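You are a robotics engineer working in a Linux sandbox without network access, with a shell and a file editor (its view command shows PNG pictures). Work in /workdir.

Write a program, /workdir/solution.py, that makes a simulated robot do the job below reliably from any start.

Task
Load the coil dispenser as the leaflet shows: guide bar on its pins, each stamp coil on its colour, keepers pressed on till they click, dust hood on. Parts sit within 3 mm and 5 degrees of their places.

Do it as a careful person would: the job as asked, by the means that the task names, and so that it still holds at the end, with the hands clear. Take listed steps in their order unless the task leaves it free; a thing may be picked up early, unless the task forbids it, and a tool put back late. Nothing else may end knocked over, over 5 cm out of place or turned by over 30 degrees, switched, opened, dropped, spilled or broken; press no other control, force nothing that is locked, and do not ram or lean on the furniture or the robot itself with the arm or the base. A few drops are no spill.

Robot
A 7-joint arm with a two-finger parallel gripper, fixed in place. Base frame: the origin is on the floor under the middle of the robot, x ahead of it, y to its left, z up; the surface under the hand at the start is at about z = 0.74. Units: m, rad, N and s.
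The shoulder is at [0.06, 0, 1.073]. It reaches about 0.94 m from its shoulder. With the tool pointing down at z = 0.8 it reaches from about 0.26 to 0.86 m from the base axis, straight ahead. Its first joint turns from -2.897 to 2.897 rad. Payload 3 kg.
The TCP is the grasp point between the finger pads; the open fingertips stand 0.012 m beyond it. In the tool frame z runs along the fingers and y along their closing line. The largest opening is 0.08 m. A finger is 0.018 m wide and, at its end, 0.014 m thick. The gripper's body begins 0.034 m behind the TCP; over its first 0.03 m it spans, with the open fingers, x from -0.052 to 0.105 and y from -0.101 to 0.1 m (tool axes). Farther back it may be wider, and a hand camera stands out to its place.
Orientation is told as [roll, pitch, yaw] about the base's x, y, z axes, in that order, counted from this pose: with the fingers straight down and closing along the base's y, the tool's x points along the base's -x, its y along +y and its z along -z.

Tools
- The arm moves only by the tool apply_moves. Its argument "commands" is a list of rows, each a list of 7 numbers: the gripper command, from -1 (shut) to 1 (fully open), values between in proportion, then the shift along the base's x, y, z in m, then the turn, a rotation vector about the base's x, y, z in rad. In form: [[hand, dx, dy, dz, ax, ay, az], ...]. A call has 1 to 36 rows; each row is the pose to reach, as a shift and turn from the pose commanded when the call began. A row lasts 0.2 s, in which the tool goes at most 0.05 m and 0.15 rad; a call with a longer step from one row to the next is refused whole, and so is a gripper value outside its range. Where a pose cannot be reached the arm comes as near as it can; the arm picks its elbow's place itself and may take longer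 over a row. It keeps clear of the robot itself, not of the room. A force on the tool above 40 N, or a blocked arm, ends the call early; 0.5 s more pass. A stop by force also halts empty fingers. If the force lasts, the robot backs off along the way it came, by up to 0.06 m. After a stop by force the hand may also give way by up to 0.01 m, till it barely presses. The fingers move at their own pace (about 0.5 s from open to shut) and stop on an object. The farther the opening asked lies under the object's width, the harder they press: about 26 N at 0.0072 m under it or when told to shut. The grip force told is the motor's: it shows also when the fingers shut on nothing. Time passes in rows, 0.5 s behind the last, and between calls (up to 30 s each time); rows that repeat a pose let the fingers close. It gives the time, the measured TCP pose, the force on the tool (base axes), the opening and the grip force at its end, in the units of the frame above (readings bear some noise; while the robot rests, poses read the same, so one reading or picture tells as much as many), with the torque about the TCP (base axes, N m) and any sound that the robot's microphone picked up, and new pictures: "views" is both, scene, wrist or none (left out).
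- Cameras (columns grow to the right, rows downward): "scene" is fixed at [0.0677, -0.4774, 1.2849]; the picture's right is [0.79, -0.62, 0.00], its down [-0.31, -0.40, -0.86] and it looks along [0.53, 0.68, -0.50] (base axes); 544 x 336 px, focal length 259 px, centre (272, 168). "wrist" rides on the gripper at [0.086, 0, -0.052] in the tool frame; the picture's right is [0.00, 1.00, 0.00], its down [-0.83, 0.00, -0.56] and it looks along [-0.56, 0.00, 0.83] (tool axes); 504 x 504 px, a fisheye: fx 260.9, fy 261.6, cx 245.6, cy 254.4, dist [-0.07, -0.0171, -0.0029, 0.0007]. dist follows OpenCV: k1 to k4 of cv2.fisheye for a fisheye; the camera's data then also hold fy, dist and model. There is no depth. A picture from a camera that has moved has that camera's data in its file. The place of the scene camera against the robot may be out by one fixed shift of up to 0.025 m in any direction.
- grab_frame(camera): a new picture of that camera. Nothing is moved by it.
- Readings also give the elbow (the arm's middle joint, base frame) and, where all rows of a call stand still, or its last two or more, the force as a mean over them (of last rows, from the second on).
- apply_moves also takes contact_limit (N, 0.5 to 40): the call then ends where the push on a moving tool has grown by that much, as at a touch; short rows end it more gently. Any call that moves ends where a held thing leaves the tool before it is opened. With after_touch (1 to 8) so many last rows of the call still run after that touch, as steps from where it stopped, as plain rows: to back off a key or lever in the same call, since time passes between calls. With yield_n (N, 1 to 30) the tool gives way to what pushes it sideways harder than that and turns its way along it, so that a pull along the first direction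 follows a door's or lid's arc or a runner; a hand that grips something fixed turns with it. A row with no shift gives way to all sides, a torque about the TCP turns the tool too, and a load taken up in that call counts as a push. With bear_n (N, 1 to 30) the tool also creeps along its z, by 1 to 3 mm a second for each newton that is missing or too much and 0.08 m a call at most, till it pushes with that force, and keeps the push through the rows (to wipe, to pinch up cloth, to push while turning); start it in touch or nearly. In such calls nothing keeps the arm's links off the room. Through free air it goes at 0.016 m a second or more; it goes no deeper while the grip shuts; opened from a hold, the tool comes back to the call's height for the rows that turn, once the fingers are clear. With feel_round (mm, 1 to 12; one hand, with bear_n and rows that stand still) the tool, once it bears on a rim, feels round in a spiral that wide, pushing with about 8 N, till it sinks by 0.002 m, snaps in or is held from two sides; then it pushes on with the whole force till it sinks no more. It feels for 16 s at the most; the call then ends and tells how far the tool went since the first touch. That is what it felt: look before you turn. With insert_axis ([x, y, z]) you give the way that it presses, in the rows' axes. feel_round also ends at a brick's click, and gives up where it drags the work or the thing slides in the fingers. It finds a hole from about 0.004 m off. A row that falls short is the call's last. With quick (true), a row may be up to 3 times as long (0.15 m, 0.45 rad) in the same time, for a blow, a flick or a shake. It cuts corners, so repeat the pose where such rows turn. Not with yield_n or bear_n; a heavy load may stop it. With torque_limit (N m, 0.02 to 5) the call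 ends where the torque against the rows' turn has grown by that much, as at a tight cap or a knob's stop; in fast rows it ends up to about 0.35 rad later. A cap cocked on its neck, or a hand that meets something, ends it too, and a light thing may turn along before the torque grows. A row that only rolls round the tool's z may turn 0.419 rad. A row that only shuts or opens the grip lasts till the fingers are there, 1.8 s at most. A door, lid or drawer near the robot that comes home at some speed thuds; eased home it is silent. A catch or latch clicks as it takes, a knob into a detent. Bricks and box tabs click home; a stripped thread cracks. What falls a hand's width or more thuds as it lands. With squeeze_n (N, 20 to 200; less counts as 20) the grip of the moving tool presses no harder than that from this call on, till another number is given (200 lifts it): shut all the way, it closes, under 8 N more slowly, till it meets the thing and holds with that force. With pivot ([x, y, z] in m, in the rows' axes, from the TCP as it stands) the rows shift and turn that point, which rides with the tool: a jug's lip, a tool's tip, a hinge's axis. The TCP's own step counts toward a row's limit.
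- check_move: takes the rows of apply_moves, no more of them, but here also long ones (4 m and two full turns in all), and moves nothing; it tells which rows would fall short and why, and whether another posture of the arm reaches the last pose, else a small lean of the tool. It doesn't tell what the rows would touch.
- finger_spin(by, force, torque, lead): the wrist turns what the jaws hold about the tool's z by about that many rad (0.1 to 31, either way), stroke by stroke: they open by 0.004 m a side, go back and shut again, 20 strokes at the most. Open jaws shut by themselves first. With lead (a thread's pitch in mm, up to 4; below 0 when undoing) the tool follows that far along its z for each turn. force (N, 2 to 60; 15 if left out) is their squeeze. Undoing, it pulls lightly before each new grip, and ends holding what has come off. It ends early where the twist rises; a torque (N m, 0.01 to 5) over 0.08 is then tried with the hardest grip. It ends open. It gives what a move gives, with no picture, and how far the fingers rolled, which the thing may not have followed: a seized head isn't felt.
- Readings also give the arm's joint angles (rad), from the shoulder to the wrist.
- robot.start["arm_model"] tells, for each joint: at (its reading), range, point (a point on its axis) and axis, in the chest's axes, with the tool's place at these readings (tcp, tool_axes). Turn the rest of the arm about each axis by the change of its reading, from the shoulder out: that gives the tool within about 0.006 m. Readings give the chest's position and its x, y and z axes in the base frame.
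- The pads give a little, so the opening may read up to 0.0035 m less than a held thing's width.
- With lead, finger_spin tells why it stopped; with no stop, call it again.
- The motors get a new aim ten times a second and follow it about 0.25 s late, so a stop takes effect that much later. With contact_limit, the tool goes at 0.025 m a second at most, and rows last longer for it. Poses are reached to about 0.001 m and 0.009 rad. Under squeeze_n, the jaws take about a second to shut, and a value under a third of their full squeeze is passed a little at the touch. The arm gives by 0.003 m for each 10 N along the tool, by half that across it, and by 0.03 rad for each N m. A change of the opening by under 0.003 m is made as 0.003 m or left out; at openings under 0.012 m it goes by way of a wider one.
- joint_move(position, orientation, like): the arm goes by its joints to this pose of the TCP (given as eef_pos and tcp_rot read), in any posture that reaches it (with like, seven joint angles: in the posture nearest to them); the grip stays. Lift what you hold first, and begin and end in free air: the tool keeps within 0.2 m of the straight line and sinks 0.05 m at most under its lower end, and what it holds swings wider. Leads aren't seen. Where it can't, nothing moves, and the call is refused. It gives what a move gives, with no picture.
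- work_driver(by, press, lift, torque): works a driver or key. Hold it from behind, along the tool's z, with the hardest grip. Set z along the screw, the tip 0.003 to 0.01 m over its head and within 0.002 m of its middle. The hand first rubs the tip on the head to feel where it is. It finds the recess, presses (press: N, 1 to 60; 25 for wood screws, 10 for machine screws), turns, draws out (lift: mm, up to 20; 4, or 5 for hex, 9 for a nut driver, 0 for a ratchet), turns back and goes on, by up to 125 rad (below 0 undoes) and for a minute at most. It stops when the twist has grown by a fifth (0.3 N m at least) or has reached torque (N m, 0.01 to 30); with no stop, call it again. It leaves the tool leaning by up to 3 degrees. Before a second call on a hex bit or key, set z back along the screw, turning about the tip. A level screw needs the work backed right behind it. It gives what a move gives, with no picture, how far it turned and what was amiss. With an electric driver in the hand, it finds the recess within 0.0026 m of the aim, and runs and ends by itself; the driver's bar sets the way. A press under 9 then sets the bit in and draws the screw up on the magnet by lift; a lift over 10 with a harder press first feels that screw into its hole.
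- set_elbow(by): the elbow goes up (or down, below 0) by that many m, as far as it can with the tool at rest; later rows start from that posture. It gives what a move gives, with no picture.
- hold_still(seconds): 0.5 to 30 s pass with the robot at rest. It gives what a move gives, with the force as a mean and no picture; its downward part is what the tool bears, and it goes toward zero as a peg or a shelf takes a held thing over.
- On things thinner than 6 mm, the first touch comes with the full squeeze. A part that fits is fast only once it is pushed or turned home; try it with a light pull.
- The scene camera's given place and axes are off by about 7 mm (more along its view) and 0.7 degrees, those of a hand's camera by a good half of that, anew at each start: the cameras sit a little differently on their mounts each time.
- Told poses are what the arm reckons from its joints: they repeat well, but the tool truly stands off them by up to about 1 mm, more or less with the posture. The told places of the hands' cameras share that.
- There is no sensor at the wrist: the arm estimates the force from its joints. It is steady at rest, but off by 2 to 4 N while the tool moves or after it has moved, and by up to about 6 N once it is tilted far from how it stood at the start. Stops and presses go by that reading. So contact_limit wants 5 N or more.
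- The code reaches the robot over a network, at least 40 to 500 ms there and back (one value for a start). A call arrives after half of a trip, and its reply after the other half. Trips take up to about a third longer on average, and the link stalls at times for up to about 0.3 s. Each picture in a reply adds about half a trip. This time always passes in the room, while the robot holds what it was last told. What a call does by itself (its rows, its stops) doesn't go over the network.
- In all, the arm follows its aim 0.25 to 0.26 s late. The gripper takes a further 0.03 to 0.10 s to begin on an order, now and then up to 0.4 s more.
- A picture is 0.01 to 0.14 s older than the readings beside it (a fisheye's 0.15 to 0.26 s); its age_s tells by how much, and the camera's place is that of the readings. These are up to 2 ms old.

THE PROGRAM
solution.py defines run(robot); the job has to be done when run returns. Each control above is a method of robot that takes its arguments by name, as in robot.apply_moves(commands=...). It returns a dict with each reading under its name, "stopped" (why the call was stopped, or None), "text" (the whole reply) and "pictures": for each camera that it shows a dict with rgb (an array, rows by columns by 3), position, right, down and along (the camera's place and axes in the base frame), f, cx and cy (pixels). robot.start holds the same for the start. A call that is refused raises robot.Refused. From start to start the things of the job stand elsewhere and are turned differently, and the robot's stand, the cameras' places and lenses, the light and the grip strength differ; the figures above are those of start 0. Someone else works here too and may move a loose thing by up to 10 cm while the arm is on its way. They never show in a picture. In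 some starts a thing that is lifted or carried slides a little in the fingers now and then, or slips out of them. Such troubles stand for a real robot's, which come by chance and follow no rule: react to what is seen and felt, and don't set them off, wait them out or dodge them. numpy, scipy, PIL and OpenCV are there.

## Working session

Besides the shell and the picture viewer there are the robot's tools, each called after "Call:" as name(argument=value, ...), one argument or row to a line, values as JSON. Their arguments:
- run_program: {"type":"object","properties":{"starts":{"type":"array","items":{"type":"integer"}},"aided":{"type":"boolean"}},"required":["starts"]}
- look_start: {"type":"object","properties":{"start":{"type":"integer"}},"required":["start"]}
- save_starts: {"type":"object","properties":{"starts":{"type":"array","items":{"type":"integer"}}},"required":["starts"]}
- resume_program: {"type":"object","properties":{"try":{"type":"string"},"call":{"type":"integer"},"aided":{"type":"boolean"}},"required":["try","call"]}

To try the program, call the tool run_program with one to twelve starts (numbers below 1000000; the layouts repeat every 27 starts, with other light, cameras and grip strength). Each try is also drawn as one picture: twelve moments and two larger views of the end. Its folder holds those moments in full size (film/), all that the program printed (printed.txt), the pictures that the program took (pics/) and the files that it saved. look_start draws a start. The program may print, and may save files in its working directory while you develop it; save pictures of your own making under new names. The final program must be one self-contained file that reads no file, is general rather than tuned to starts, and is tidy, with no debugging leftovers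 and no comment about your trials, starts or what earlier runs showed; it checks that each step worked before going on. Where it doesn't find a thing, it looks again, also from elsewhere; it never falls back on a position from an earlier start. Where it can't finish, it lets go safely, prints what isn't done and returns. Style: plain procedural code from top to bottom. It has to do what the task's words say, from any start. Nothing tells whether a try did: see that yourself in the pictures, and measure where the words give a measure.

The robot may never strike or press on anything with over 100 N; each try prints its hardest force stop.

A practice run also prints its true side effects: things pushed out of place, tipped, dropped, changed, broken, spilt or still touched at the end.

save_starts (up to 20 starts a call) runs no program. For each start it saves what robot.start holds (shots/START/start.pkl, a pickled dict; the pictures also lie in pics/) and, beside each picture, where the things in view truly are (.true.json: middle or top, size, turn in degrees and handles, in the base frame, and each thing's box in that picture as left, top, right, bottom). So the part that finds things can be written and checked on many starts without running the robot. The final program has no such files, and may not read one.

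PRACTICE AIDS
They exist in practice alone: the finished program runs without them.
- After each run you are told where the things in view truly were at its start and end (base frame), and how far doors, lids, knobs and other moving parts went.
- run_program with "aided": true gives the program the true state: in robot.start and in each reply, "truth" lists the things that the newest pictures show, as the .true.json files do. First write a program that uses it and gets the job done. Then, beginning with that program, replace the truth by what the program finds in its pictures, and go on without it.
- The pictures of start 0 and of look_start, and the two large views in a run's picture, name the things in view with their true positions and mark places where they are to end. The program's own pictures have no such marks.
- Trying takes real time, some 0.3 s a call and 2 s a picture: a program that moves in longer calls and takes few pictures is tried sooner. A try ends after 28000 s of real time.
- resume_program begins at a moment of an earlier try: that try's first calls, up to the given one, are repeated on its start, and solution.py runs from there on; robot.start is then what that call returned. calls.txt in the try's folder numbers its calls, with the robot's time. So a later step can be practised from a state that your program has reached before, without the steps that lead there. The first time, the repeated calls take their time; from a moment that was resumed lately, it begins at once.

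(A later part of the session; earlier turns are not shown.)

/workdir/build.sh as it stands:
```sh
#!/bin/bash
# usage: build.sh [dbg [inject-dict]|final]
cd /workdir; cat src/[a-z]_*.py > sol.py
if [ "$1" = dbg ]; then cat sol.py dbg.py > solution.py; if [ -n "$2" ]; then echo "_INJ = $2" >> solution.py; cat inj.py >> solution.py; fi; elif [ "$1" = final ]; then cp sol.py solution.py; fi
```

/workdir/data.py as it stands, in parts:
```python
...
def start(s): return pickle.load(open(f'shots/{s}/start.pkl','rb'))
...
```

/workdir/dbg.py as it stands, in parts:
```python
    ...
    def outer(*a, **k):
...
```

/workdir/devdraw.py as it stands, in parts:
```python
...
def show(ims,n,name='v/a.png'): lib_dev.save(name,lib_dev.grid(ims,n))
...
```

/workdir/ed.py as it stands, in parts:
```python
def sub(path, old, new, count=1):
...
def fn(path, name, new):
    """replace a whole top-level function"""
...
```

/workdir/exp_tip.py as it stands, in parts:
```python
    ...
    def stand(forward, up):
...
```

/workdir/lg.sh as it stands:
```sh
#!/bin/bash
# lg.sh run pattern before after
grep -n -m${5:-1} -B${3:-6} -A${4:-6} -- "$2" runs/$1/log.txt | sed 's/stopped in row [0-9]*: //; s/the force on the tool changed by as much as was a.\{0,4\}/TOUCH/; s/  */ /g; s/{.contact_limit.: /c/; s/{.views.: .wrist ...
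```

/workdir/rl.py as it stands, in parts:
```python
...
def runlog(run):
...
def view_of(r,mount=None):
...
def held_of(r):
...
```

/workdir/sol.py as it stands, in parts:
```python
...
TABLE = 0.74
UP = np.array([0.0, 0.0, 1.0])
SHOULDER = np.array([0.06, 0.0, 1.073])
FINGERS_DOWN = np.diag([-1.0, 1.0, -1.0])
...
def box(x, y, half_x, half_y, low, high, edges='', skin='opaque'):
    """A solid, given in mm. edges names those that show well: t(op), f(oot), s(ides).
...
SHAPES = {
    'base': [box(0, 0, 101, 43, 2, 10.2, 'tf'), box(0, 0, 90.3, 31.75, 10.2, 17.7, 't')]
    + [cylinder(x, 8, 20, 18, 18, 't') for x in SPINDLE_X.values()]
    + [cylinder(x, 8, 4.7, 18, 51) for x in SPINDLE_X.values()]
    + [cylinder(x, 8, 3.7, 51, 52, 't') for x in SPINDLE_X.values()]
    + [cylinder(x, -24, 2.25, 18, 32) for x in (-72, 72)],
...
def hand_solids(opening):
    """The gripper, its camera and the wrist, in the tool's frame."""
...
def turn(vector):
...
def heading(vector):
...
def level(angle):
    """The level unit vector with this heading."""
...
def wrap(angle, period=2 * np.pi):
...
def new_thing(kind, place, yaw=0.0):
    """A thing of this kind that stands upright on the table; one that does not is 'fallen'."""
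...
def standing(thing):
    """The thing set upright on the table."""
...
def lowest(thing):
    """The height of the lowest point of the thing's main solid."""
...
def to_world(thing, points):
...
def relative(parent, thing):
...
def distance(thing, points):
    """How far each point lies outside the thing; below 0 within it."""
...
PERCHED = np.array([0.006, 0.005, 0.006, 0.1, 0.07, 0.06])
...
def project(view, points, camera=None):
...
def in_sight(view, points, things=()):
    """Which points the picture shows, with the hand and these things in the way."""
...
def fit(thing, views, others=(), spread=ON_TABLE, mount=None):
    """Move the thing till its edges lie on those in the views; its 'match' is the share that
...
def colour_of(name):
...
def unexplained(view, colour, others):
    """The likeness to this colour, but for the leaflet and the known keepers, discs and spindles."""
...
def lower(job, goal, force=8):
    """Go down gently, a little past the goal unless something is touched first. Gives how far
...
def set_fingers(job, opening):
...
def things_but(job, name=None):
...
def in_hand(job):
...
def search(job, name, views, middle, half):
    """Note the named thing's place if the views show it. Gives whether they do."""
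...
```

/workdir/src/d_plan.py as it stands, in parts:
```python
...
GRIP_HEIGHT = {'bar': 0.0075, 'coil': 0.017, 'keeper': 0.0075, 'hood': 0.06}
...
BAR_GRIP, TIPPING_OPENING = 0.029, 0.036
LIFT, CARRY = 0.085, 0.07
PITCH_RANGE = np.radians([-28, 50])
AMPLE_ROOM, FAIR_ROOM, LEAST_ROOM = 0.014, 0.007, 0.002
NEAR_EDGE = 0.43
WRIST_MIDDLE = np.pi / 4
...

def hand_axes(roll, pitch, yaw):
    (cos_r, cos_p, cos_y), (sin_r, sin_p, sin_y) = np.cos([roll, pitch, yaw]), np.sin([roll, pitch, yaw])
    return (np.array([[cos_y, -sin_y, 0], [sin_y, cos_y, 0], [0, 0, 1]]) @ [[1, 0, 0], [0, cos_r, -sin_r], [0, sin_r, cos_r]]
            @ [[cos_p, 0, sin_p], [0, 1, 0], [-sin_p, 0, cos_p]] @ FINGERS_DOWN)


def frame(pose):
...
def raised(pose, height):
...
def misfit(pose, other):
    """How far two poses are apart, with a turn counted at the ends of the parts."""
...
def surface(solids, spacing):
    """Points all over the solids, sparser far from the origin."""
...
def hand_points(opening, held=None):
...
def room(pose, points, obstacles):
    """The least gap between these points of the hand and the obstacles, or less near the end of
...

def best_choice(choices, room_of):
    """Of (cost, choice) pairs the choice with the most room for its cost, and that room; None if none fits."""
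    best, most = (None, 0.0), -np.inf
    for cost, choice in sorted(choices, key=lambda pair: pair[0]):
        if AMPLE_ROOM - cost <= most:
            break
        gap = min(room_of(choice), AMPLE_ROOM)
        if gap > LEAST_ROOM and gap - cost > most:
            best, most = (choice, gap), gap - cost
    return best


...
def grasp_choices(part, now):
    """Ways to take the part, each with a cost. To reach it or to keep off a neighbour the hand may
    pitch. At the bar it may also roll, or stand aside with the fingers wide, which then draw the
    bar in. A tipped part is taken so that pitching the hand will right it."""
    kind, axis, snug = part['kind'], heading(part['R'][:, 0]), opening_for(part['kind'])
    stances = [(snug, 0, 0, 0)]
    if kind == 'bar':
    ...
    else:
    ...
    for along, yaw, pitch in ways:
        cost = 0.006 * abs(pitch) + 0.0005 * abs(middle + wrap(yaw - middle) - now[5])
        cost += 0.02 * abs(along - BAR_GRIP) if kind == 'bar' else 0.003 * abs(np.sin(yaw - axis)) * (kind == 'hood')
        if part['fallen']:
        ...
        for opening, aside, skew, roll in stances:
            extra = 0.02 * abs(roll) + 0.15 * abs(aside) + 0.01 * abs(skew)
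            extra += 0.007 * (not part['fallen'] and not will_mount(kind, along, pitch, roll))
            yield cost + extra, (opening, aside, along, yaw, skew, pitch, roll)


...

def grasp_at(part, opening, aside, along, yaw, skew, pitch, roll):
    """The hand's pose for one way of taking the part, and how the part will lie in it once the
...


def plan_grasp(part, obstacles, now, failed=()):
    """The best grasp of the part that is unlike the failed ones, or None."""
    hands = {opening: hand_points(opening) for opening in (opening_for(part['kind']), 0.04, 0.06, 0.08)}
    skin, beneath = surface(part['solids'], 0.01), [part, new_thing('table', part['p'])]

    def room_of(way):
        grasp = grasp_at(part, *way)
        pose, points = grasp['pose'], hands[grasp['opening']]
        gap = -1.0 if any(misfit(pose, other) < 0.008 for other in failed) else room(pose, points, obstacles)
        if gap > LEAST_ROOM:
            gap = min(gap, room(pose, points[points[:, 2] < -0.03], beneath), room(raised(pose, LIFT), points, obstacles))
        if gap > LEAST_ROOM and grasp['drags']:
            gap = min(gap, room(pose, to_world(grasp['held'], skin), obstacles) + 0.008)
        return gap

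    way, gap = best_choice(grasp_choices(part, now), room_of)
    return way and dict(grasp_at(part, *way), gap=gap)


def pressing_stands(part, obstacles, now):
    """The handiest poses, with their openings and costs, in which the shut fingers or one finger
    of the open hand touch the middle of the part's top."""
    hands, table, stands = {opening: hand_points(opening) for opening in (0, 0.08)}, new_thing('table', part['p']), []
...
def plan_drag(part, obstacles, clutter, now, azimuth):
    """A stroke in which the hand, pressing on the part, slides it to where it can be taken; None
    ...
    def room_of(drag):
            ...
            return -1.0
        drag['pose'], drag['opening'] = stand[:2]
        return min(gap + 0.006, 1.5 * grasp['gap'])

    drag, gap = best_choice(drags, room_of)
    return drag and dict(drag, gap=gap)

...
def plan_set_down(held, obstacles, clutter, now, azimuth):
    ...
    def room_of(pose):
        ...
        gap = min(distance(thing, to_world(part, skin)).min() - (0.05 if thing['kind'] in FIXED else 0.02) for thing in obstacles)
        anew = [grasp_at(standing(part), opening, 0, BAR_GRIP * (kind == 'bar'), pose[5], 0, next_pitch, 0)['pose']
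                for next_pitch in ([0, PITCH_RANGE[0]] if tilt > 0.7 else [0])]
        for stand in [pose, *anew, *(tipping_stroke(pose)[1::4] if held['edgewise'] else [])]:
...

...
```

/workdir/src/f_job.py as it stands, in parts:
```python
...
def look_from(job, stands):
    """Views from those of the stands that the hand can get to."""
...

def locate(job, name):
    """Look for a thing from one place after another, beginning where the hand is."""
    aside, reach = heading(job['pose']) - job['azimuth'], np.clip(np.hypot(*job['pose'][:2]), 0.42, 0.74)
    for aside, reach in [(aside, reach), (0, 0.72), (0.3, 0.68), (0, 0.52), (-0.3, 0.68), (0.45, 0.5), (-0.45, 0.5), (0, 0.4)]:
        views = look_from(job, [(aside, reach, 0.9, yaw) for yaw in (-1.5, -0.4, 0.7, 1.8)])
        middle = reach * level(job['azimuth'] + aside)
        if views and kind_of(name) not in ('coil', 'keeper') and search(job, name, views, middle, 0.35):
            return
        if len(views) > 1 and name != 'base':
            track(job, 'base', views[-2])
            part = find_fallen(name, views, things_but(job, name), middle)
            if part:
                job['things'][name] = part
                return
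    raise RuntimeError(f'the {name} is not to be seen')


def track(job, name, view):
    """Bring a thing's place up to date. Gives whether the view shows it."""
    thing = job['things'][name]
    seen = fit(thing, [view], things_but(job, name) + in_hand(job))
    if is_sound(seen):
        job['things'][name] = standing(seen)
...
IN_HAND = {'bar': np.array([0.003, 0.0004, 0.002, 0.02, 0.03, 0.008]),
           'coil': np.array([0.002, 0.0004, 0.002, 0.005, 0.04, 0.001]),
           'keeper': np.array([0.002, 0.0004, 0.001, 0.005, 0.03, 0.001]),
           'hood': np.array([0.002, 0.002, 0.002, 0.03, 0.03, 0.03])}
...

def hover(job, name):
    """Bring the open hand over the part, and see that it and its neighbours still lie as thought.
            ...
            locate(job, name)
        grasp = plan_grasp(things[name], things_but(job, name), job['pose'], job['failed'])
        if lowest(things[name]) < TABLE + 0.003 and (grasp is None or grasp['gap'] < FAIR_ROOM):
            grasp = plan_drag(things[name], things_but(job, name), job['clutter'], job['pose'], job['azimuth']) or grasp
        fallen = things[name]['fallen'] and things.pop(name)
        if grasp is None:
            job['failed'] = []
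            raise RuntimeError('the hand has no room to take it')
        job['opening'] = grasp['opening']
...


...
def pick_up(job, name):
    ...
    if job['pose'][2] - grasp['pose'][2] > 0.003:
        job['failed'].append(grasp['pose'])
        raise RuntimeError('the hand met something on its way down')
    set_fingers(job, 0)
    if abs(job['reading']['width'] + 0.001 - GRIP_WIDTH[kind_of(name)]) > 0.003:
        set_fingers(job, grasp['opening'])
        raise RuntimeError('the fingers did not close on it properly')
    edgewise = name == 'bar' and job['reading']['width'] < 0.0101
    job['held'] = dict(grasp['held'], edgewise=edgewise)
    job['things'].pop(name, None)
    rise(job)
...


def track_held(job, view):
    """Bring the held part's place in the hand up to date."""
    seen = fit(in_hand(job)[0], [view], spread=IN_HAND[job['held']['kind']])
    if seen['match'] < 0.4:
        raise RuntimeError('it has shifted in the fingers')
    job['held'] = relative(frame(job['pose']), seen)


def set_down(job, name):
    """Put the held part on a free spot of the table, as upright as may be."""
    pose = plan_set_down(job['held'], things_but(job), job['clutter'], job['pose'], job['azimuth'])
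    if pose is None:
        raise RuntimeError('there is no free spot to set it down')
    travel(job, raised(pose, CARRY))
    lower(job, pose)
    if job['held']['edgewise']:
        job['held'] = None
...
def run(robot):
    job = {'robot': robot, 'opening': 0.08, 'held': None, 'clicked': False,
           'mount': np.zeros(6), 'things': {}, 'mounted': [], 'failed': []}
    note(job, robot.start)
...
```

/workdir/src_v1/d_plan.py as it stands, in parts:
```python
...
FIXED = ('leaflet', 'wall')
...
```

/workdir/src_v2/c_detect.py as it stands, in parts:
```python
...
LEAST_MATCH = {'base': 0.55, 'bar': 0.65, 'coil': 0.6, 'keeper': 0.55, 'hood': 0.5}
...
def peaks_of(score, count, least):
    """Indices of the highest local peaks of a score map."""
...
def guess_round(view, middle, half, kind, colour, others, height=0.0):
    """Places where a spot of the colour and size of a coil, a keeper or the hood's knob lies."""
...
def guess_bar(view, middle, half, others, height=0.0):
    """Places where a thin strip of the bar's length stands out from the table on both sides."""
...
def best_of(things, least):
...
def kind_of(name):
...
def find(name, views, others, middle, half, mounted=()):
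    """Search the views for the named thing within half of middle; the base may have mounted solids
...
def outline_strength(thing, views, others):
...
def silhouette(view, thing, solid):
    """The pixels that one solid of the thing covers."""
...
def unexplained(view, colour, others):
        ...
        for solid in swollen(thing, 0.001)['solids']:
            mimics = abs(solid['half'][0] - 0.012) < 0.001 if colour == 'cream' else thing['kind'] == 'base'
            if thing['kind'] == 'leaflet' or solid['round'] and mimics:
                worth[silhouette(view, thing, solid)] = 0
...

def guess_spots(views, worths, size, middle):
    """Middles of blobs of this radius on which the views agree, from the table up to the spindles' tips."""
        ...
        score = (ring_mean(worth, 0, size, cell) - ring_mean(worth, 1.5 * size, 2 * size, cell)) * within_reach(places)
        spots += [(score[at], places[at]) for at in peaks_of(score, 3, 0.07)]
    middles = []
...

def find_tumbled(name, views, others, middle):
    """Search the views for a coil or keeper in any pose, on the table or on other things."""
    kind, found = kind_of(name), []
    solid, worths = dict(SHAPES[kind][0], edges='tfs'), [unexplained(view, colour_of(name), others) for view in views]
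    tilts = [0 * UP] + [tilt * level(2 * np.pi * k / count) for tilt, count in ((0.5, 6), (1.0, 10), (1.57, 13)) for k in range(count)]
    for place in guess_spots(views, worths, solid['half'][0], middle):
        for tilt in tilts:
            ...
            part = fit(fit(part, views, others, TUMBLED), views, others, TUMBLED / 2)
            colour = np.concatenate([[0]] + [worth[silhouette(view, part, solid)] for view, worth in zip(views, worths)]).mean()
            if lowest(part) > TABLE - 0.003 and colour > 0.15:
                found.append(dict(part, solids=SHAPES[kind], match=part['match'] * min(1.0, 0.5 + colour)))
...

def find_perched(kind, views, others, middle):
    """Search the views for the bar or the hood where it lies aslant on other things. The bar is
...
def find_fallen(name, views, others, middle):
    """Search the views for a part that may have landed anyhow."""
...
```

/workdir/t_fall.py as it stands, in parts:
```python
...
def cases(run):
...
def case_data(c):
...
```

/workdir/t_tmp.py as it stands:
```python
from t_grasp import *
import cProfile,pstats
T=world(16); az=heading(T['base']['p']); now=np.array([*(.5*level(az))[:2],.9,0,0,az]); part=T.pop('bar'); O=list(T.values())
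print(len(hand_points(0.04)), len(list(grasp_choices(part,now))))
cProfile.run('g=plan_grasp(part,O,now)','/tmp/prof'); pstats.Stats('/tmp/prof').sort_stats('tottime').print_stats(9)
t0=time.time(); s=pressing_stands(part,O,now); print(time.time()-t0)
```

```bash
cd /workdir && ps aux --sort=-%cpu | head -4 | cut -c1-150; cat > t_e.py <<'E'
from ed import *
import re
D='d_plan.py'
old=open('src_v2/d_plan.py').read()
def oldfn(name):
    i=old.index('\ndef %s('%name)+1; return old[i:i+re.search(r'\n\n\n(?=\S)',old[i:]).start()]
fn(D,'room',oldfn('room'))
fn(D,'hand_axes','''
def hand_axes(roll, pitch, yaw):
    """The hand's axes at these angles, which may be arrays."""
    return Rotation.from_euler('ZXY', np.array([yaw, roll, pitch]).T).as_matrix() @ FINGERS_DOWN
''')
fn(D,'best_choice','''
def room_at_most(poses, obstacles):
    """A quick upper bound on the room at each of many poses, from the corners of the gripper's body."""
    corners = poses[:, None, :3] + surface(hand_solids(0)[:5], 1) @ hand_axes(*poses[:, 3:].T).transpose(0, 2, 1)
    return np.min([distance(thing, corners).reshape(len(poses), -1).min(1) for thing in obstacles if thing['kind'] in FIXED], axis=0)


def best_choice(choices, room_of, bounds=AMPLE_ROOM):
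    """Of (cost, choice) pairs the choice with the most room for its cost, and that room; None if
    none fits. Upper bounds on their room save trying them all."""
    hopes = np.minimum(bounds, AMPLE_ROOM) - np.array([cost for cost, _ in choices]) - (bounds < LEAST_ROOM)
    best, most = (None, 0.0), -0.5
    for index in np.argsort(-hopes, kind='stable'):
        if hopes[index] <= most:
            break
        cost, choice = choices[index]
        gap = min(room_of(choice), AMPLE_ROOM)
        if gap > LEAST_ROOM and gap - cost > most:
            best, most = (choice, gap), gap - cost
    return best
''')
fn(D,'grasp_at','''
def grasp_poses(part, ways):
    """The hand's pose for each way of taking the part."""
    opening, aside, along, yaw, skew, pitch, roll = np.array(ways).T
    yaw, axes = yaw + skew, hand_axes(roll, pitch, yaw + skew)
    places = to_world(part, np.outer(along, [1, 0, 0]) + GRIP_HEIGHT[part['kind']] * UP) - 0.007 * axes[..., 2]
    places[:, :2] -= aside[:, None] * np.c_[-np.sin(yaw), np.cos(yaw)]
    tips = abs(axes[:, 2]) @ [0.009, 0.014, 0.012] + abs(axes[:, 2, 1]) * opening / 2 + np.where(roll, 0.0005, 0.0025)
    places[:, 2] = np.maximum(places[:, 2], max(lowest(part) + 0.0015 * part['fallen'], TABLE) + tips)
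    middle = heading(part['p'] - SHOULDER) + WRIST_MIDDLE
    return np.c_[places, roll, pitch, middle + wrap(yaw - middle)]


def as_held(part, way, height):
    """How the part will lie in a hand that takes it at this height, once the pads have squared it."""
    opening, _, along, yaw, _, pitch, _ = way
    across = level(yaw + np.pi / 2)
    forward = np.cross(across, part['R'][:, 2])
    forward /= np.linalg.norm(forward)
    squared = dict(part, R=np.array([forward, across, np.cross(forward, across)]).T)
    if part['kind'] == 'hood':
        squared['R'] = squared['R'] @ turn((heading(part['R'][:, 0]) - yaw) * UP)
    plain = grasp_poses(part, [(opening, 0, along, yaw, 0, pitch, 0)])[0]
    return relative(frame(raised(plain, height - plain[2])), squared)
''')
fn(D,'plan_grasp','''
def plan_grasp(part, obstacles, now, failed=()):
    """The best grasp of the part that is unlike the failed ones, or None."""
    costs, ways = zip(*grasp_choices(part, now))
    hands, poses = {opening: hand_points(opening) for opening in {way[0] for way in ways}}, grasp_poses(part, ways)
    skin, beneath = surface(part['solids'], 0.01), [part, new_thing('table', part['p'])]

    def room_of(index):
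        way, pose, points = ways[index], poses[index], hands[ways[index][0]]
        gap = -1.0 if any(misfit(pose, other) < 0.008 for other in failed) else room(pose, points, obstacles)
        if gap > LEAST_ROOM:
            gap = min(gap, room(pose, points[points[:, 2] < -0.03], beneath), room(raised(pose, LIFT), points, obstacles))
        if gap > LEAST_ROOM and any(way[k] for k in (1, 4, 6)):
            gap = min(gap, room(pose, to_world(as_held(part, way, pose[2]), skin), obstacles) + 0.008)
        return gap

    index, gap = best_choice(list(zip(costs, range(len(ways)))), room_of, room_at_most(poses, obstacles))
    if index is None:
        return None
    return {'pose': poses[index], 'opening': ways[index][0], 'gap': gap, 'held': as_held(part, ways[index], poses[index, 2]),
            'final': will_mount(part, ways[index])}
''')
fn(D,'will_mount','''
def will_mount(part, way):
    """Whether a way of taking the part will do for mounting it; after any other it is set down in
    the open and taken anew."""
    _, _, along, _, _, pitch, roll = way
    return not part['fallen'] and roll == pitch == 0 and (part['kind'] != 'bar' or abs(along) == BAR_GRIP)
''')
sub(D,'''            extra = 0.02 * abs(roll) + 0.15 * abs(aside) + 0.01 * abs(skew)
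            extra += 0.007 * (not part['fallen'] and not will_mount(kind, along, pitch, roll))
            yield cost + extra, (opening, aside, along, yaw, skew, pitch, roll)''','''            way, extra = (opening, aside, along, yaw, skew, pitch, roll), 0.02 * abs(roll) + 0.15 * abs(aside) + 0.01 * abs(skew)
            yield cost + extra + 0.007 * (not part['fallen'] and not will_mount(part, way)), way''')
sub(D,'''        cost += 0.02 * abs(along - BAR_GRIP) if kind''','''        cost += 0.02 * abs(along * np.cos(yaw - axis) - BAR_GRIP) if kind''')
sub(D,'''        anew = [grasp_at(standing(part), opening, 0, BAR_GRIP * (kind == 'bar'), pose[5], 0, next_pitch, 0)['pose']
                for next_pitch in ([0, PITCH_RANGE[0]] if tilt > 0.7 else [0])]''','''        anew = grasp_poses(standing(part), [(opening, 0, BAR_GRIP * (kind == 'bar'), pose[5], 0, next_pitch, 0)
                                            for next_pitch in ([0, PITCH_RANGE[0]] if tilt > 0.7 else [0])])''')
E
python t_e.py && ./build.sh dbg && OMP_NUM_THREADS=1 timeout 100 python t_tmp.py | cut -c1-140 | grep -v "^$"
```

```text
USER       PID %CPU %MEM    VSZ   RSS TTY      STAT START   TIME COMMAND
agent     6350 50.0  0.1   7112  4200 ?        R    18:42   0:00 ps aux --sort=-%cpu
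root      5284  0.5  0.0      0     0 ?        I    17:34   0:23 [kdamond.0]
1932 5390
Thu Dec 24 18:42:48 2026    /tmp/prof
         75571 function calls (75563 primitive calls) in 1.298 seconds
   Ordered by: internal time
   List reduced from 147 to 9 due to restriction <9>
   ncalls  tottime  percall  cumtime  percall filename:lineno(function)
      217    0.532    0.002    0.655    0.003 /workdir/sol.py:112(distance)
        1    0.164    0.164    0.492    0.492 /workdir/sol.py:769(room_at_most)
      450    0.141    0.000    0.157    0.000 /workdir/sol.py:662(hand_axes)
     5869    0.074    0.000    0.074    0.000 {method 'reduce' of 'numpy.ufunc' objects}
      224    0.042    0.000    0.630    0.003 /workdir/sol.py:754(room)
      225    0.037    0.000    0.037    0.000 {Rodrigues}
     5391    0.036    0.000    0.051    0.000 /workdir/sol.py:794(grasp_choices)
    20628    0.031    0.000    0.031    0.000 {built-in method builtins.abs}
      226    0.026    0.000    0.026    0.000 /workdir/sol.py:95(to_world)
3.7520573139190674
```

```bash
cd /workdir && cat > t_e.py <<'E'
from ed import *
D='d_plan.py'
fn(D,'hand_axes','''
def hand_axes(roll, pitch, yaw):
    """The hand's axes at these angles, which may be arrays."""
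    (cos_r, cos_p, cos_y), (sin_r, sin_p, sin_y) = np.cos([roll, pitch, yaw]), np.sin([roll, pitch, yaw])
    return np.array([[sin_y * sin_r * sin_p - cos_y * cos_p, -cos_y * sin_r * sin_p - sin_y * cos_p, cos_r * sin_p],
                     [-sin_y * cos_r, cos_y * cos_r, sin_r],
                     [-sin_y * sin_r * cos_p - cos_y * sin_p, cos_y * sin_r * cos_p - sin_y * sin_p, -cos_r * cos_p]]).T
''')
E
python t_e.py && ./build.sh dbg && python -c "
from sol import *
print(abs(hand_axes(.3,.5,.9)-turn(.9*UP)@turn([.3,0,0])@turn([0,.5,0])@FINGERS_DOWN).max())" && (OMP_NUM_THREADS=1 timeout 400 python -u t_grasp.py 3 5 6 7 8 9 10 11 > o0.txt & OMP_NUM_THREADS=1 timeout 400 python -u t_grasp.py 13 14 15 16 18 19 23 25 > o1.txt; wait; cat o0.txt o1.txt)
```

```text
0.0
 3 |(2)DRAG180 r-14 p0 w80 g23 15 r-5 p0 w60 s70 |34 |18 r0 p-20 |46 |14 |23 r0 p28 |19 r0 p10 |69 22.5s
 5 |19 w60 s29 |55 |53 |51 |27 |57 r0 p-20 |27 r0 p-20 |99 1.1s
 6 |(2)DRAG50 r0 p14 w0 g16 13 r11 p0 w21 s71 |18 r0 p-20 |19 r0 p35 |45 |25 |55 |32 |86 21.4s
 7 |(4)DRAG20 r0 p14 w0 g25 11 r-11 p-10 w21 s30 |28 |89 |55 |(None)DRAG90 r-14 p49 w80 g14 18 r0 p10 |14 |42 |75 23.5s
 8 |14 w80 s29 |24 |33 |10 r0 p-28 |31 r0 p-20 |57 |82 |74 1.1s
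 9 |20 w21 s29 |47 |20 |14 |15 r0 p35 |68 |15 |57 0.8s
10 |12 w80 s29 |32 |55 |63 |42 |15 r0 p-20 |52 |99 1.1s
11 |(5)DRAG20 r0 p0 w0 g14 10 r0 p-10 w21 s71 |38 r0 p-10 |42 |49 |20 r0 p35 |31 |33 r0 p20 |99 23.0s
13 |13 r-4 p10 w80 s67 |17 |41 |89 |15 |22 |17 r0 p-10 |92 2.0s
14 |(5)DRAG50 r0 p0 w0 g13 7 r0 p-10 w80 s71 |81 |39 |46 |9 |19 r0 p-10 |48 |66 40.9s
15 |14 w40 s29 |14 r0 p-10 |29 |35 |57 |32 r0 p28 |51 |91 1.2s
16 |(None)DRAG20 r14 p0 w0 g17 6 r0 p0 w80 s70 |24 |39 |65 |14 |8 r0 p48 |16 |99 16.6s
18 |9 w60 s29 |37 |26 r0 p-10 |53 |28 |23 |24 |92 2.0s
19 |(4)DRAG20 r0 p0 w0 g24 13 r4 p0 w80 s71 |14 |36 |18 |26 r0 p28 |23 |(6)DRAG20 r0 p40 w80 g35 19 r0 p35 |99 11.8s
23 |22 w60 s29 |17 |34 |50 |33 r0 p-20 |16 |18 |99 1.8s
25 |15 w80 s29 |30 |53 |26 r0 p-20 |19 |36 r0 p35 |36 |99 2.0s
```

```bash
cd /workdir && cat > t_e.py <<'E'
from ed import *
D,F,C='d_plan.py','f_job.py','c_detect.py'
sub(D,"AMPLE_ROOM, FAIR_ROOM, LEAST_ROOM = 0.014, 0.007, 0.002","AMPLE_ROOM, FAIR_ROOM, LEAST_ROOM = 0.014, 0.006, 0.002")
sub(D,'''        drag['pose'], drag['opening'] = stand[:2]
        return min(gap + 0.006, 1.5 * grasp['gap'])

    drag, gap = best_choice(drags, room_of)
    return drag and dict(drag, gap=gap)''','''        drag.update(pose=stand[0], opening=stand[1], gap=grasp['gap'])
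        return min(gap + 0.006, 1.5 * grasp['gap'])

    return best_choice(drags, room_of)[0]''')
fn(F,'locate','''
def locate(job, name):
    """Look for a thing from one place after another, beginning where the hand is. A find that the
    fingers have already missed twice counts only if there is no other."""
    aside, reach, doubtful = heading(job['pose']) - job['azimuth'], np.clip(np.hypot(*job['pose'][:2]), 0.42, 0.74), None
    for aside, reach in [(aside, reach), (0, 0.72), (0.3, 0.68), (0, 0.52), (-0.3, 0.68), (0.45, 0.5), (-0.45, 0.5), (0, 0.4)]:
        views = look_from(job, [(aside, reach, 0.9, yaw) for yaw in (-1.5, -0.4, 0.7, 1.8)])
        middle, found = reach * level(job['azimuth'] + aside), None
        if len(views) > 1 and name != 'base':
            track(job, 'base', views[-2])
        if views and not (job['handled'] and kind_of(name) in ('coil', 'keeper')):
            found = find(name, views, things_but(job, name) + in_hand(job), middle, 0.35, job['mounted'])
            found = found and standing(found)
        if len(views) > 1 and name != 'base' and not found:
            found = find_fallen(name, views, things_but(job, name), middle)
        if found and sum(distance(found, pose[:3])[0] < 0.02 for pose in job['failed']) < 2:
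            break
        found = doubtful = doubtful or found
    if found is None:
        raise RuntimeError(f'the {name} is not to be seen')
    job['things'][name] = found
''')
fn(F,'track_held','''
def track_held(job, view):
    """Bring the held part's place in the hand up to date; it may have slid down."""
    part, found = in_hand(job)[0], []
    kind = part['kind']
    for slide in (0, 0.004, 0.008, 0.012):
        if not best_of(found, LEAST_MATCH[kind] + 0.17):
            found.append(fit(dict(part, p=part['p'] - slide * UP), [view], spread=IN_HAND[kind]))
    seen = best_of(found, LEAST_MATCH[kind])
    job['held'] = relative(frame(job['pose']), seen or dict(part, p=part['p'] - 0.008 * UP))
    if seen is None:
        raise RuntimeError('it has shifted in the fingers')
''')
sub(F,'''        grasp = plan_grasp(things[name], things_but(job, name), job['pose'], job['failed'])
        if lowest(things[name]) < TABLE + 0.003 and (grasp is None or grasp['gap'] < FAIR_ROOM):
            grasp = plan_drag(things[name], things_but(job, name), job['clutter'], job['pose'], job['azimuth']) or grasp
''','''        grasp = plan_approach(job, name)
''')
sub(F,'''def hover(job, name):''','''def plan_approach(job, name):
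    """A grasp of the part, or a drag if that leads to a much better grasp; None if there is neither."""
    part, others = job['things'][name], things_but(job, name)
    grasp = plan_grasp(part, others, job['pose'], job['failed'])
    if lowest(part) > TABLE + 0.003 or grasp and grasp['gap'] > FAIR_ROOM:
        return grasp
    stroke = plan_drag(part, others, job['clutter'], job['pose'], job['azimuth'])
    return stroke if stroke and (grasp is None or stroke['gap'] > grasp['gap'] + 0.003) else grasp


def hover(job, name):''')
sub(F,'''        set_fingers(job, grasp['opening'])
        raise''','''        job['failed'].append(grasp['pose'])
        set_fingers(job, grasp['opening'])
        raise''')
sub(F,"    job['held'] = dict(grasp['held'], edgewise=edgewise)\n","    job['held'], job['handled'] = dict(grasp['held'], edgewise=edgewise), True\n")
sub(F,"    job['failed'] = []\n    for _ in range(14):","    job['failed'], job['handled'] = [], False\n    for _ in range(14):")
sub(F,"'clicked': False,\n","'clicked': False, 'handled': False,\n")
sub(F,"    lower(job, pose)\n    if job['held']['edgewise']","    lower(job, raised(pose, -0.008 * job['held']['fallen']))\n    if job['held']['edgewise']")
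sub(C,"""    \"\"\"The likeness to this colour, but for the leaflet and the known keepers, discs and spindles.\"\"\"""","""    \"\"\"The likeness to this colour, but for known things that have it: keepers and paper, or the base's discs.\"\"\"""")
sub(C,'''            mimics = abs(solid['half'][0] - 0.012) < 0.001 if colour == 'cream' else thing['kind'] == 'base'
            if thing['kind'] == 'leaflet' or solid['round'] and mimics:''','''            keeper_or_paper = thing['kind'] == 'leaflet' or solid['round'] and abs(solid['half'][0] - 0.012) < 0.001
            if keeper_or_paper if colour == 'cream' else solid['round'] and thing['kind'] == 'base':''')
sub(C,"def guess_spots(views, worths, size, middle):","def guess_spots(views, worths, size, middle, others):")
sub(C,"""        spots += [(score[at], places[at]) for at in peaks_of(score, 3, 0.07)]""","""        spots += [(score[at], places[at]) for at in peaks_of(score, 8, 0.07)
                  if all(distance(thing, places[at])[0] > size / 3 for thing in others if thing['kind'] in FIXED)]""")
sub(C,"guess_spots(views, worths, solid['half'][0], middle)","guess_spots(views, worths, solid['half'][0], middle, others)")
sub(C,'''            colour = np.concatenate([[0]] + [worth[silhouette(view, part, solid)] for view, worth in zip(views, worths)]).mean()
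''','''            colour = np.mean([contrast(worth, silhouette(view, part, solid), silhouette(view, part, halo))
                              for view, worth in zip(views, worths) if in_sight(view, place[None])[0]] or 0)
''')
sub(C,'''    tilts = [0 * UP]''','''    halo = dict(solid, half=solid['half'] + 0.012)
    tilts = [0 * UP]''')
sub(C,'''def find_tumbled(''','''def contrast(image, inner, outer):
    """How much brighter the image is in the inner mask than in the rest of the outer one."""
    return image[inner].sum() / (inner.sum() + 1) - image[outer & ~inner].sum() / ((outer & ~inner).sum() + 1)


def find_tumbled(''')
E
python t_e.py && ./build.sh dbg && cat > t_tmp.py <<'E'
from rl import *
for run,idx in (('025_start113',[24]),('025_start109',None)):
    L=runlog(run)
    for i in idx or [i for i in range(len(L)) if L[i]['held'] and L[i]['held']['kind']=='hood'][:1]:
        part=held_of(L[i]); v=view_of(L[i])
        for slide in (0,.004,.008,.012,.016):
            s=fit(dict(part,p=part['p']-slide*UP),[v],spread=IN_HAND[part['kind']]); d=relative(part,s)
            print(run,i,slide,round(s['match'],2),np.round(1000*d['p'],1),np.round(np.degrees(Rotation.from_matrix(d['R']).as_rotvec()),1))
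E
OMP_NUM_THREADS=1 python t_tmp.py; (OMP_NUM_THREADS=1 timeout 500 python t_fall.py '024_start22,024_start21' 'range(len(C))' q > o0.txt 2>&1 & OMP_NUM_THREADS=1 timeout 500 python t_fall.py '025_start112' '[0,1]' q > o1.txt 2>&1; wait; cut -c1-170 o0.txt o1.txt)
```

```text
025_start113 24 0 0.55 [-0.3 -0.1  1.1] [-0.1 -3.2  0. ]
025_start113 24 0.004 0.88 [  0.6  -0.2 -10.2] [-0.2 -1.2 -0. ]
025_start113 24 0.008 0.89 [  0.7  -0.2 -10.4] [-0.2 -1.2 -0. ]
025_start113 24 0.012 0.89 [  0.9  -0.3 -10.5] [-0.2 -1.2  0. ]
025_start113 24 0.016 0.89 [  1.   -0.3 -10.6] [-0.2 -1.3  0. ]
025_start109 33 0 0.81 [-0.3 -0.1 -6.6] [-0.4  0.3  0.8]
025_start109 33 0.004 0.81 [-0.3 -0.1 -6.6] [-0.4  0.3  0.8]
025_start109 33 0.008 0.81 [-0.3 -0.1 -6.7] [-0.4  0.3  0.8]
025_start109 33 0.012 0.62 [ -1.1   1.9 -11.4] [-0.4  0.   0.7]
025_start109 33 0.016 0.54 [ -1.6   0.7 -16.2] [ 1.5 -0.6  0.2]
0 024_start22 green coil [28, 29, 30, 31] 18.9s ([820.0, 35.5, 761.8], [0.0, -1.0, 0.0], 0.77, True, np.float64(-0.4))
1 024_start22 green coil [32, 33, 34, 35] 11.9s ([820.4, 35.4, 761.3], [-0.02, -1.0, 0.0], 0.75, True, np.float64(-0.9))
2 024_start22 green coil [36, 37, 38, 39] 9.4s ([824.4, 16.2, 745.9], [0.04, 0.26, 0.97], 0.82, True, np.float64(0.1))
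3 024_start22 green coil [40, 41, 42, 43] 10.1s ([820.6, 35.6, 761.1], [0.03, -1.0, 0.02], 0.7, True, np.float64(-1.1))
4 024_start21 bar [13, 14, 15, 16] 9.1s ([489.7, 474.4, 755.9], [0.23, -0.11, 0.97], 0.82, True, np.float64(0.6))
5 024_start21 green coil [32, 33, 34] 8.8s ([330.8, 669.6, 740.0], [0.0, 0.0, 1.0], 0.81, False, np.float64(0.0))
6 024_start21 green keeper [43, 44, 45, 46] 8.7s ([421.0, 448.4, 767.4], [-0.0, 0.03, 1.0], 0.9, True, np.float64(27.1))
7 024_start21 green keeper [47, 48, 49, 50] 9.7s ([437.0, 460.3, 757.7], [0.04, 0.04, 1.0], 0.83, True, np.float64(17.0))
8 024_start21 green keeper [51, 52, 53, 54] 10.0s ([436.6, 460.9, 757.4], [0.03, 0.03, 1.0], 0.85, True, np.float64(16.9))
9 024_start21 green keeper [55, 56, 57, 58] 9.1s ([436.9, 461.6, 757.1], [0.03, -0.02, 1.0], 0.85, True, np.float64(16.7))
10 024_start21 green keeper [59, 60, 61, 62] 10.2s ([437.0, 460.6, 757.5], [-0.0, 0.03, 1.0], 0.8, True, np.float64(17.1))
11 024_start21 green keeper [63, 64, 65, 66] 10.6s ([436.8, 461.1, 756.9], [0.05, 0.02, 1.0], 0.85, True, np.float64(16.4))
12 024_start21 green keeper [67, 68, 69, 70] 9.6s ([437.2, 461.7, 756.9], [0.02, -0.03, 1.0], 0.85, True, np.float64(16.6))
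13 024_start21 green keeper [71, 72, 73, 74] 8.9s ([436.8, 461.2, 757.3], [0.03, -0.0, 1.0], 0.84, True, np.float64(17.0))
14 024_start21 green keeper [75, 76, 77, 78] 7.6s ([436.8, 461.4, 757.3], [0.04, -0.0, 1.0], 0.81, True, np.float64(17.0))
15 024_start21 green keeper [79, 80, 81, 82] 9.7s ([436.8, 461.3, 757.3], [0.03, -0.01, 1.0], 0.86, True, np.float64(17.0))
16 024_start21 green keeper [83, 84, 85, 86] 8.7s ([437.1, 461.0, 757.0], [0.01, 0.03, 1.0], 0.86, True, np.float64(16.7))
17 024_start21 green keeper [87, 88, 89, 90] 8.3s ([437.1, 461.2, 757.0], [0.02, 0.03, 1.0], 0.82, True, np.float64(16.6))
18 024_start21 green keeper [91, 92, 93, 94] 8.3s ([436.8, 460.8, 757.6], [0.02, 0.04, 1.0], 0.82, True, np.float64(17.1))
19
0 025_start112 blue coil [21, 22, 23, 24] 21.9s ([385.1, 87.6, 757.6], [-0.29, -0.29, 0.91], 0.66, True, np.float64(8.5))
1 025_start112 blue coil [25, 26, 27, 28] 1.6s None
23
```

```bash
cd /workdir && cat > t_tmp.py <<'E'
from t_fall import *
ims=[]
for run,i in (('025_start112',0),('024_start22',2)):
    c=cases(run)[i]; V,O,m=case_data(c); k=find_fallen(c[1],V,O,m); print(k['p'],k['match'],k['points'])
    for v in V:
        u=project(v,k['p'][None])[0]
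        w=(255*unexplained(v,colour_of(c[1]),O)).astype(np.uint8)
        a=cv2.getRectSubPix(np.clip(v['image']*1.5,0,255).astype(np.uint8),(100,100),tuple(map(float,u)))
        b=cv2.getRectSubPix(w,(100,100),tuple(map(float,u)))
        a=cv2.resize(a,(200,200)); P=project(v,to_world(k,surface(k['solids'][:1],.01)))
        cv2.polylines(a,[cv2.convexHull(np.int32((P-u)*2+100))],True,(255,255,0),1)
        ims+=[a,cv2.resize(np.dstack([b]*3),(200,200))]
show(ims,8)
E
OMP_NUM_THREADS=1 python t_tmp.py
```

```text
[0.38508815 0.08764854 0.7576106 ] 0.6590478332191059 57
[0.82439962 0.01623574 0.74590509] 0.8203932149260411 70
```

View /workdir/v/a.png

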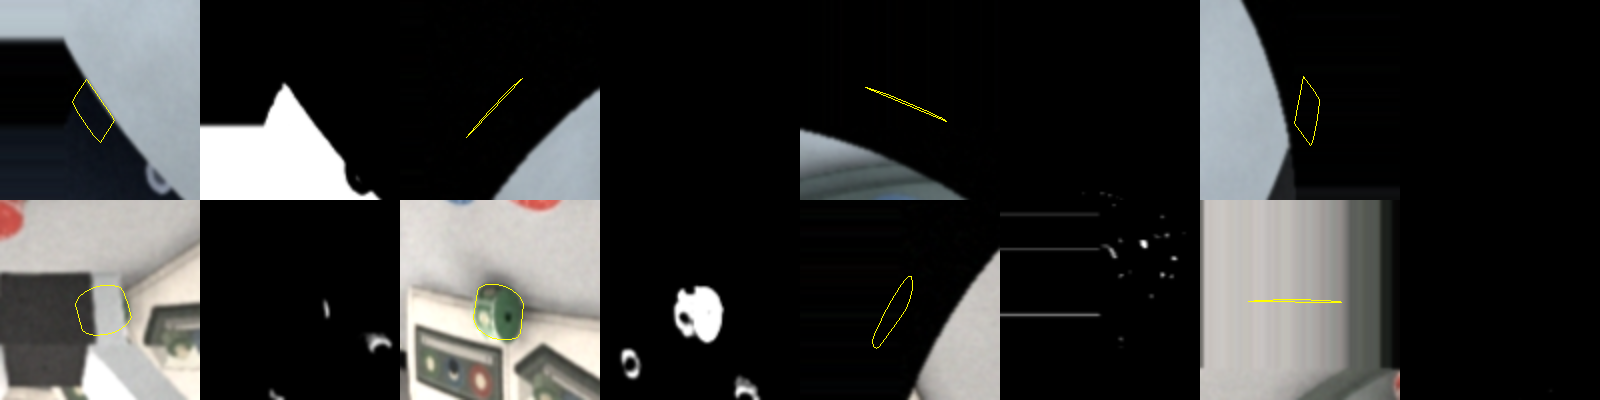

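```bash
cd /workdir && W=160 ./lg.sh 024_start21 "did not close" 6 0; W=160 ./lg.sh 024_start5 "did not close" 6 0; grep -n "find_fallen red coil" runs/024_start5/log.txt | cut -c1-160
```

```text
367- find_fallen green keeper: keeper (421.0 448.3 767.4) yaw -0.5 m0.90 n182 s0.00 axis [ -0.4 2.8 100. ] fallen True (8.8s)
368- plan_grasp : [443.3 458.7 783.1 | 0.0 0.0 114.5] w80 final False gap 4.7 (13.4s)
369- #190 t445 6 rows -> [443.5 458.7 868.1 | 0.0 0.2 114.4] err 0.3 F[-1.2 -1.1 1.9] w79.9 q3 0.41 q5 -0.29
370- #191 t449 17 rows c9} -> [443.3 459.0 782.6 | 0.0 0.2 114.6] err 0.7 F[-0.8 -1.2 1.3] w79.9 q3 0.33 q5 -0.39
371- #192 t455 1 rows -> [439.2 456.9 783.4 | 1.0 0.3 114.6] err 4.6 F[-9.4 -7.4 4.4] w17.8 q3 0.34 q5 -0.38
372- #193 t458 1 rows -> [438.3 457.1 783.3 | 1.7 0.5 114.1] err 1.4 F[ 0.5 -2.1 -0.8] w79.5 q3 0.34 q5 -0.37
373: !! RuntimeError('the fingers did not close on it properly')
177- find_fallen red coil: coil (600.9 36.4 757.8) yaw 0.5 m0.87 n276 s0.00 axis [ 1. -0.6 100. ] fallen True (8.6s)
178- plan_grasp : [614.0 39.9 781.8 | 0.0 0.0 105.5] w80 final False gap 11.2 (10.8s)
179- #102 t292 2 rows -> [613.9 39.6 867.1 | 0.0 -0.1 105.7] err 0.6 F[ 1.1 -1.5 0.7] w80.0 q3 0.03 q5 -0.01
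180- #103 t297 18 rows c9} -> [614.3 40.4 781.6 | -0.1 -0.1 105.7] err 0.6 F[0.7 0.2 0.5] w80.0 q3 0.03 q5 -0.03
181- #104 t303 1 rows -> [611.8 40.4 780.9 | 0.3 -0.2 105.3] err 2.5 F[-4.7 1.5 1.1] w50.5 q3 0.03 q5 -0.03
182- #105 t304 1 rows -> [611.8 40.6 781.0 | 0.3 -0.2 105.3] err 0.2 F[ 0.1 -0.3 1.3] w79.4 q3 0.03 q5 -0.03
183: !! RuntimeError('the fingers did not close on it properly')
177:      find_fallen red coil: coil (600.9 36.4 757.8) yaw 0.5 m0.87 n276 s0.00 axis [  1.   -0.6 100. ] fallen True (8.6s)
198:      find_fallen red coil: coil (608.4 39.0 757.5) yaw -0.0 m0.86 n242 s0.00 axis [ -1.4  -1.2 100. ] fallen True (9.6s)
223:      find_fallen red coil: coil (677.0 -71.6 740.0) yaw 0.0 m0.80 n280 s0.00 axis [  0.   0. 100.] fallen False (8.7s)
```

```bash
cd /workdir && cat > t_e.py <<'E'
from ed import *
D,F,C,M='d_plan.py','f_job.py','c_detect.py','e_move.py'
sub(C,'''            colour = np.mean([contrast(worth, silhouette(view, part, solid), silhouette(view, part, halo))
                              for view, worth in zip(views, worths) if in_sight(view, place[None])[0]] or 0)
''','''            colour = sorted(contrast(worth, silhouette(view, part, solid), silhouette(view, part, halo)) * in_sight(view, place[None])[0]
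                            for view, worth in zip(views, worths))[-2]
''')
sub(C,'''    """Search the views for a coil or keeper in any pose, on the table or on other things."""''','''    """Search for a coil or keeper in any pose, on the table or on other things; two views must show it."""''')
fn(C,'find_perched','''
def perched_seeds(guess):
    """Poses to try for a bar or hood whose grip was spotted here: aslant, or for a low knob on its side."""
    if guess['kind'] == 'bar':
        turns = product([0], (0, 0.15, -0.15), [0])
    elif guess['p'][2] > TABLE:
        turns = product((0, 0.25, -0.25), (0, 0.15, -0.15), np.arange(0, 3.1, 0.2))
    else:
        turns = product([np.pi / 2], [0], np.arange(0, 6.2, 0.15))
    pivot = GRIP_HEIGHT[guess['kind']] * UP
    seeds = [guess['R'] @ hand_axes(*angles) @ FINGERS_DOWN for angles in turns]
    return [dict(guess, p=guess['p'] + pivot - axes @ pivot, R=axes) for axes in seeds]


def find_perched(kind, views, others, middle):
    """Search the views for the bar or the hood where it lies aslant on other things, or on its
    side. The bar is fitted as square, for its sides are much alike."""
    fixed, guesses, tried, found = [thing for thing in others if thing['kind'] in FIXED], [], [], []
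    for view, height in product(views, (0.005, 0.02, 0.035) if kind == 'bar' else (-0.023, 0.005, 0.02, 0.035)):
        if kind == 'bar':
            flat = [dict(bar, solids=[box(0, 0, 82, 5.4, 0, 10.8, 'tf')]) for bar in guess_bar(view, middle, 0.24, fixed, height)]
        else:
            flat = guess_round(view, middle, 0.24, kind, 'black', fixed, height)
        guesses += [dict(guess, p=guess['p'] + height * UP, fallen=True) for guess in flat]
    skin = surface(SHAPES[kind][:1], 0.004)
    for guess in sorted(guesses, key=lambda guess: -guess['score']):
        if len(tried) == 14 or best_of(found, LEAST_MATCH[kind] + 0.1):
            break
        if all(np.linalg.norm(guess['p'] - place) > 0.01 for place in tried):
            tried.append(guess['p'])
            for seed in sorted(perched_seeds(guess), key=lambda seed: -outline_strength(seed, views, others))[:3]:
                part = fit(fit(seed, views, others, PERCHED), views, others, PERCHED / 3)
                gap = min(distance(thing, to_world(part, skin)).min() for thing in [new_thing('table', middle), *others])
                if lowest(part) > TABLE - 0.004 and gap < 0.004 and all(distance(thing, part['p'])[0] > 0.015 for thing in fixed):
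                    found.append(dict(part, solids=SHAPES[kind]))
    return best_of(found, LEAST_MATCH[kind])
''')
E
python t_e.py && ./build.sh dbg && (OMP_NUM_THREADS=1 timeout 560 python -u t_fall.py '024_start22,025_start112' '[0,1,2,3,4]' q > o0.txt 2>&1 & OMP_NUM_THREADS=1 timeout 560 python -u -c "
from t_fall import *
for i,c in enumerate(cases('024_start5')): print(i,c)
" > o1.txt 2>&1; wait; cut -c1-170 o0.txt o1.txt)
```

```text
0 024_start22 green coil [28, 29, 30, 31] 10.2s ([820.0, 35.5, 761.8], [0.0, -1.0, 0.0], 0.77, True, np.float64(-0.4))
1 024_start22 green coil [32, 33, 34, 35] 9.7s ([820.4, 35.4, 761.3], [-0.02, -1.0, 0.0], 0.75, True, np.float64(-0.9))
2 024_start22 green coil [36, 37, 38, 39] 18.6s None
3 024_start22 green coil [40, 41, 42, 43] 7.9s ([820.6, 35.6, 761.1], [0.03, -1.0, 0.02], 0.66, True, np.float64(-1.1))
4 025_start112 blue coil [21, 22, 23, 24] 21.3s ([431.6, 690.3, 803.1], [0.09, -0.28, -0.96], 0.6, True, np.float64(32.7))
27
0 ('024_start5', 'bar', [13, 14, 15, 16])
1 ('024_start5', 'red coil', [25, 26, 27, 28])
2 ('024_start5', 'red coil', [29, 30, 31, 32])
3 ('024_start5', 'red coil', [33, 34, 35, 36])
4 ('024_start5', 'blue coil', [41, 42, 43, 44])
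5 ('024_start5', 'red keeper', [53, 54, 55, 56])
6 ('024_start5', 'green keeper', [62, 63, 64, 65])
7 ('024_start5', 'hood', [74, 75, 76, 77])
8 ('024_start5', 'hood', [78, 79, 80, 81])
9 ('024_start5', 'hood', [82, 83, 84, 85])
10 ('024_start5', 'hood', [86, 87, 88, 89])
```

```bash
cd /workdir && cat > t_e.py <<'E'
from ed import *
D,F,C,M='d_plan.py','f_job.py','c_detect.py','e_move.py'
sub(C,'''def find_tumbled(''','''def rests(part, others):
    """Whether the part could lie so: touching the table or another thing, but not sunk into one."""
    skin = to_world(part, surface(part['solids'][:1], 0.003))
    gaps = [(distance(thing, skin).min(), thing['kind']) for thing in [new_thing('table', part['p']), *others]]
    return min(gaps)[0] < 0.004 and all(gap > -0.005 for gap, kind in gaps if kind in ('table', *FIXED))


def find_tumbled(''')
sub(C,"if lowest(part) > TABLE - 0.003 and colour > 0.15:","if colour > 0.15 and rests(part, others):")
sub(C,'''                gap = min(distance(thing, to_world(part, skin)).min() for thing in [new_thing('table', middle), *others])
                if lowest(part) > TABLE - 0.004 and gap < 0.004 and all(distance(thing, part['p'])[0] > 0.015 for thing in fixed):
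''','''                if rests(part, others) and all(distance(thing, part['p'])[0] > 0.015 for thing in fixed):
''')
sub(C,"    skin = surface(SHAPES[kind][:1], 0.004)\n","")
E
python t_e.py && ./build.sh dbg && (OMP_NUM_THREADS=1 timeout 560 python -u t_fall.py '024_start22,025_start112' '[0,3,4]' q > o0.txt 2>&1 & OMP_NUM_THREADS=1 timeout 560 python -u t_fall.py '024_start5' '[7,8]' > o1.txt 2>&1; wait; cut -c1-170 o0.txt o1.txt)
```

```text
0 024_start22 green coil [28, 29, 30, 31] 19.0s ([820.0, 35.5, 761.8], [0.0, -1.0, 0.0], 0.77, True, np.float64(-0.4))
3 024_start22 green coil [40, 41, 42, 43] 11.1s ([820.6, 35.6, 761.1], [0.03, -1.0, 0.02], 0.66, True, np.float64(-1.1))
4 025_start112 blue coil [21, 22, 23, 24] 25.5s None
27
7 024_start5 hood [74, 75, 76, 77] 118.4s None
8 024_start5 hood [78, 79, 80, 81] 102.5s None
11
```

View /workdir/v/a.png

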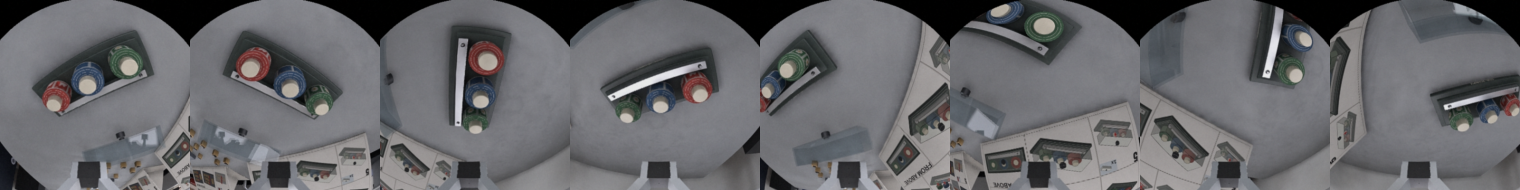

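```bash
cd /workdir && cat > t_tmp.py <<'E'
from t_fall import *
c=cases('024_start5')[7]; V,O,m=case_data(c); fixed=[t for t in O if t['kind'] in FIXED]; print(m,[ (t['kind'],t['p'].round(3)) for t in O])
G=[]
for i,v in enumerate(V):
  for h in (-0.023,0.005,0.02,0.035):
    G+=[(round(float(g['score']),2),i,h,g['p'][:2].round(3).tolist()) for g in guess_round(v,m,.24,'hood','black',fixed,h)]
for g in sorted(G,reverse=True)[:16]: print(g)
E
OMP_NUM_THREADS=1 python t_tmp.py; grep -o "dust hood middle[^;]*" runs/024_start5/*.txt | head
```

```text
[ 0.5896 -0.009   0.8998] [('base', array([0.59 , 0.001, 0.74 ])), ('leaflet', array([ 0.826, -0.043,  0.745])), ('wall', array([0.56 , 0.484, 0.74 ]))]
(0.69, 0, 0.035, [0.828, -0.215])
(0.43, 2, -0.023, [0.828, -0.053])
(0.41, 1, 0.02, [0.828, 0.171])
(0.39, 1, -0.023, [0.828, -0.047])
(0.35, 1, 0.035, [0.788, 0.155])
(0.35, 1, -0.023, [0.642, -0.119])
(0.33, 0, 0.005, [0.35, -0.199])
(0.32, 1, 0.02, [0.828, 0.223])
(0.32, 1, 0.02, [0.828, 0.205])
(0.32, 0, 0.005, [0.35, -0.159])
(0.31, 2, -0.023, [0.57, -0.017])
(0.31, 1, -0.023, [0.828, 0.085])
(0.31, 0, 0.005, [0.356, -0.053])
(0.29, 2, 0.005, [0.56, -0.025])
(0.29, 0, 0.005, [0.35, -0.103])
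(0.29, 0, 0.005, [0.35, -0.123])
```

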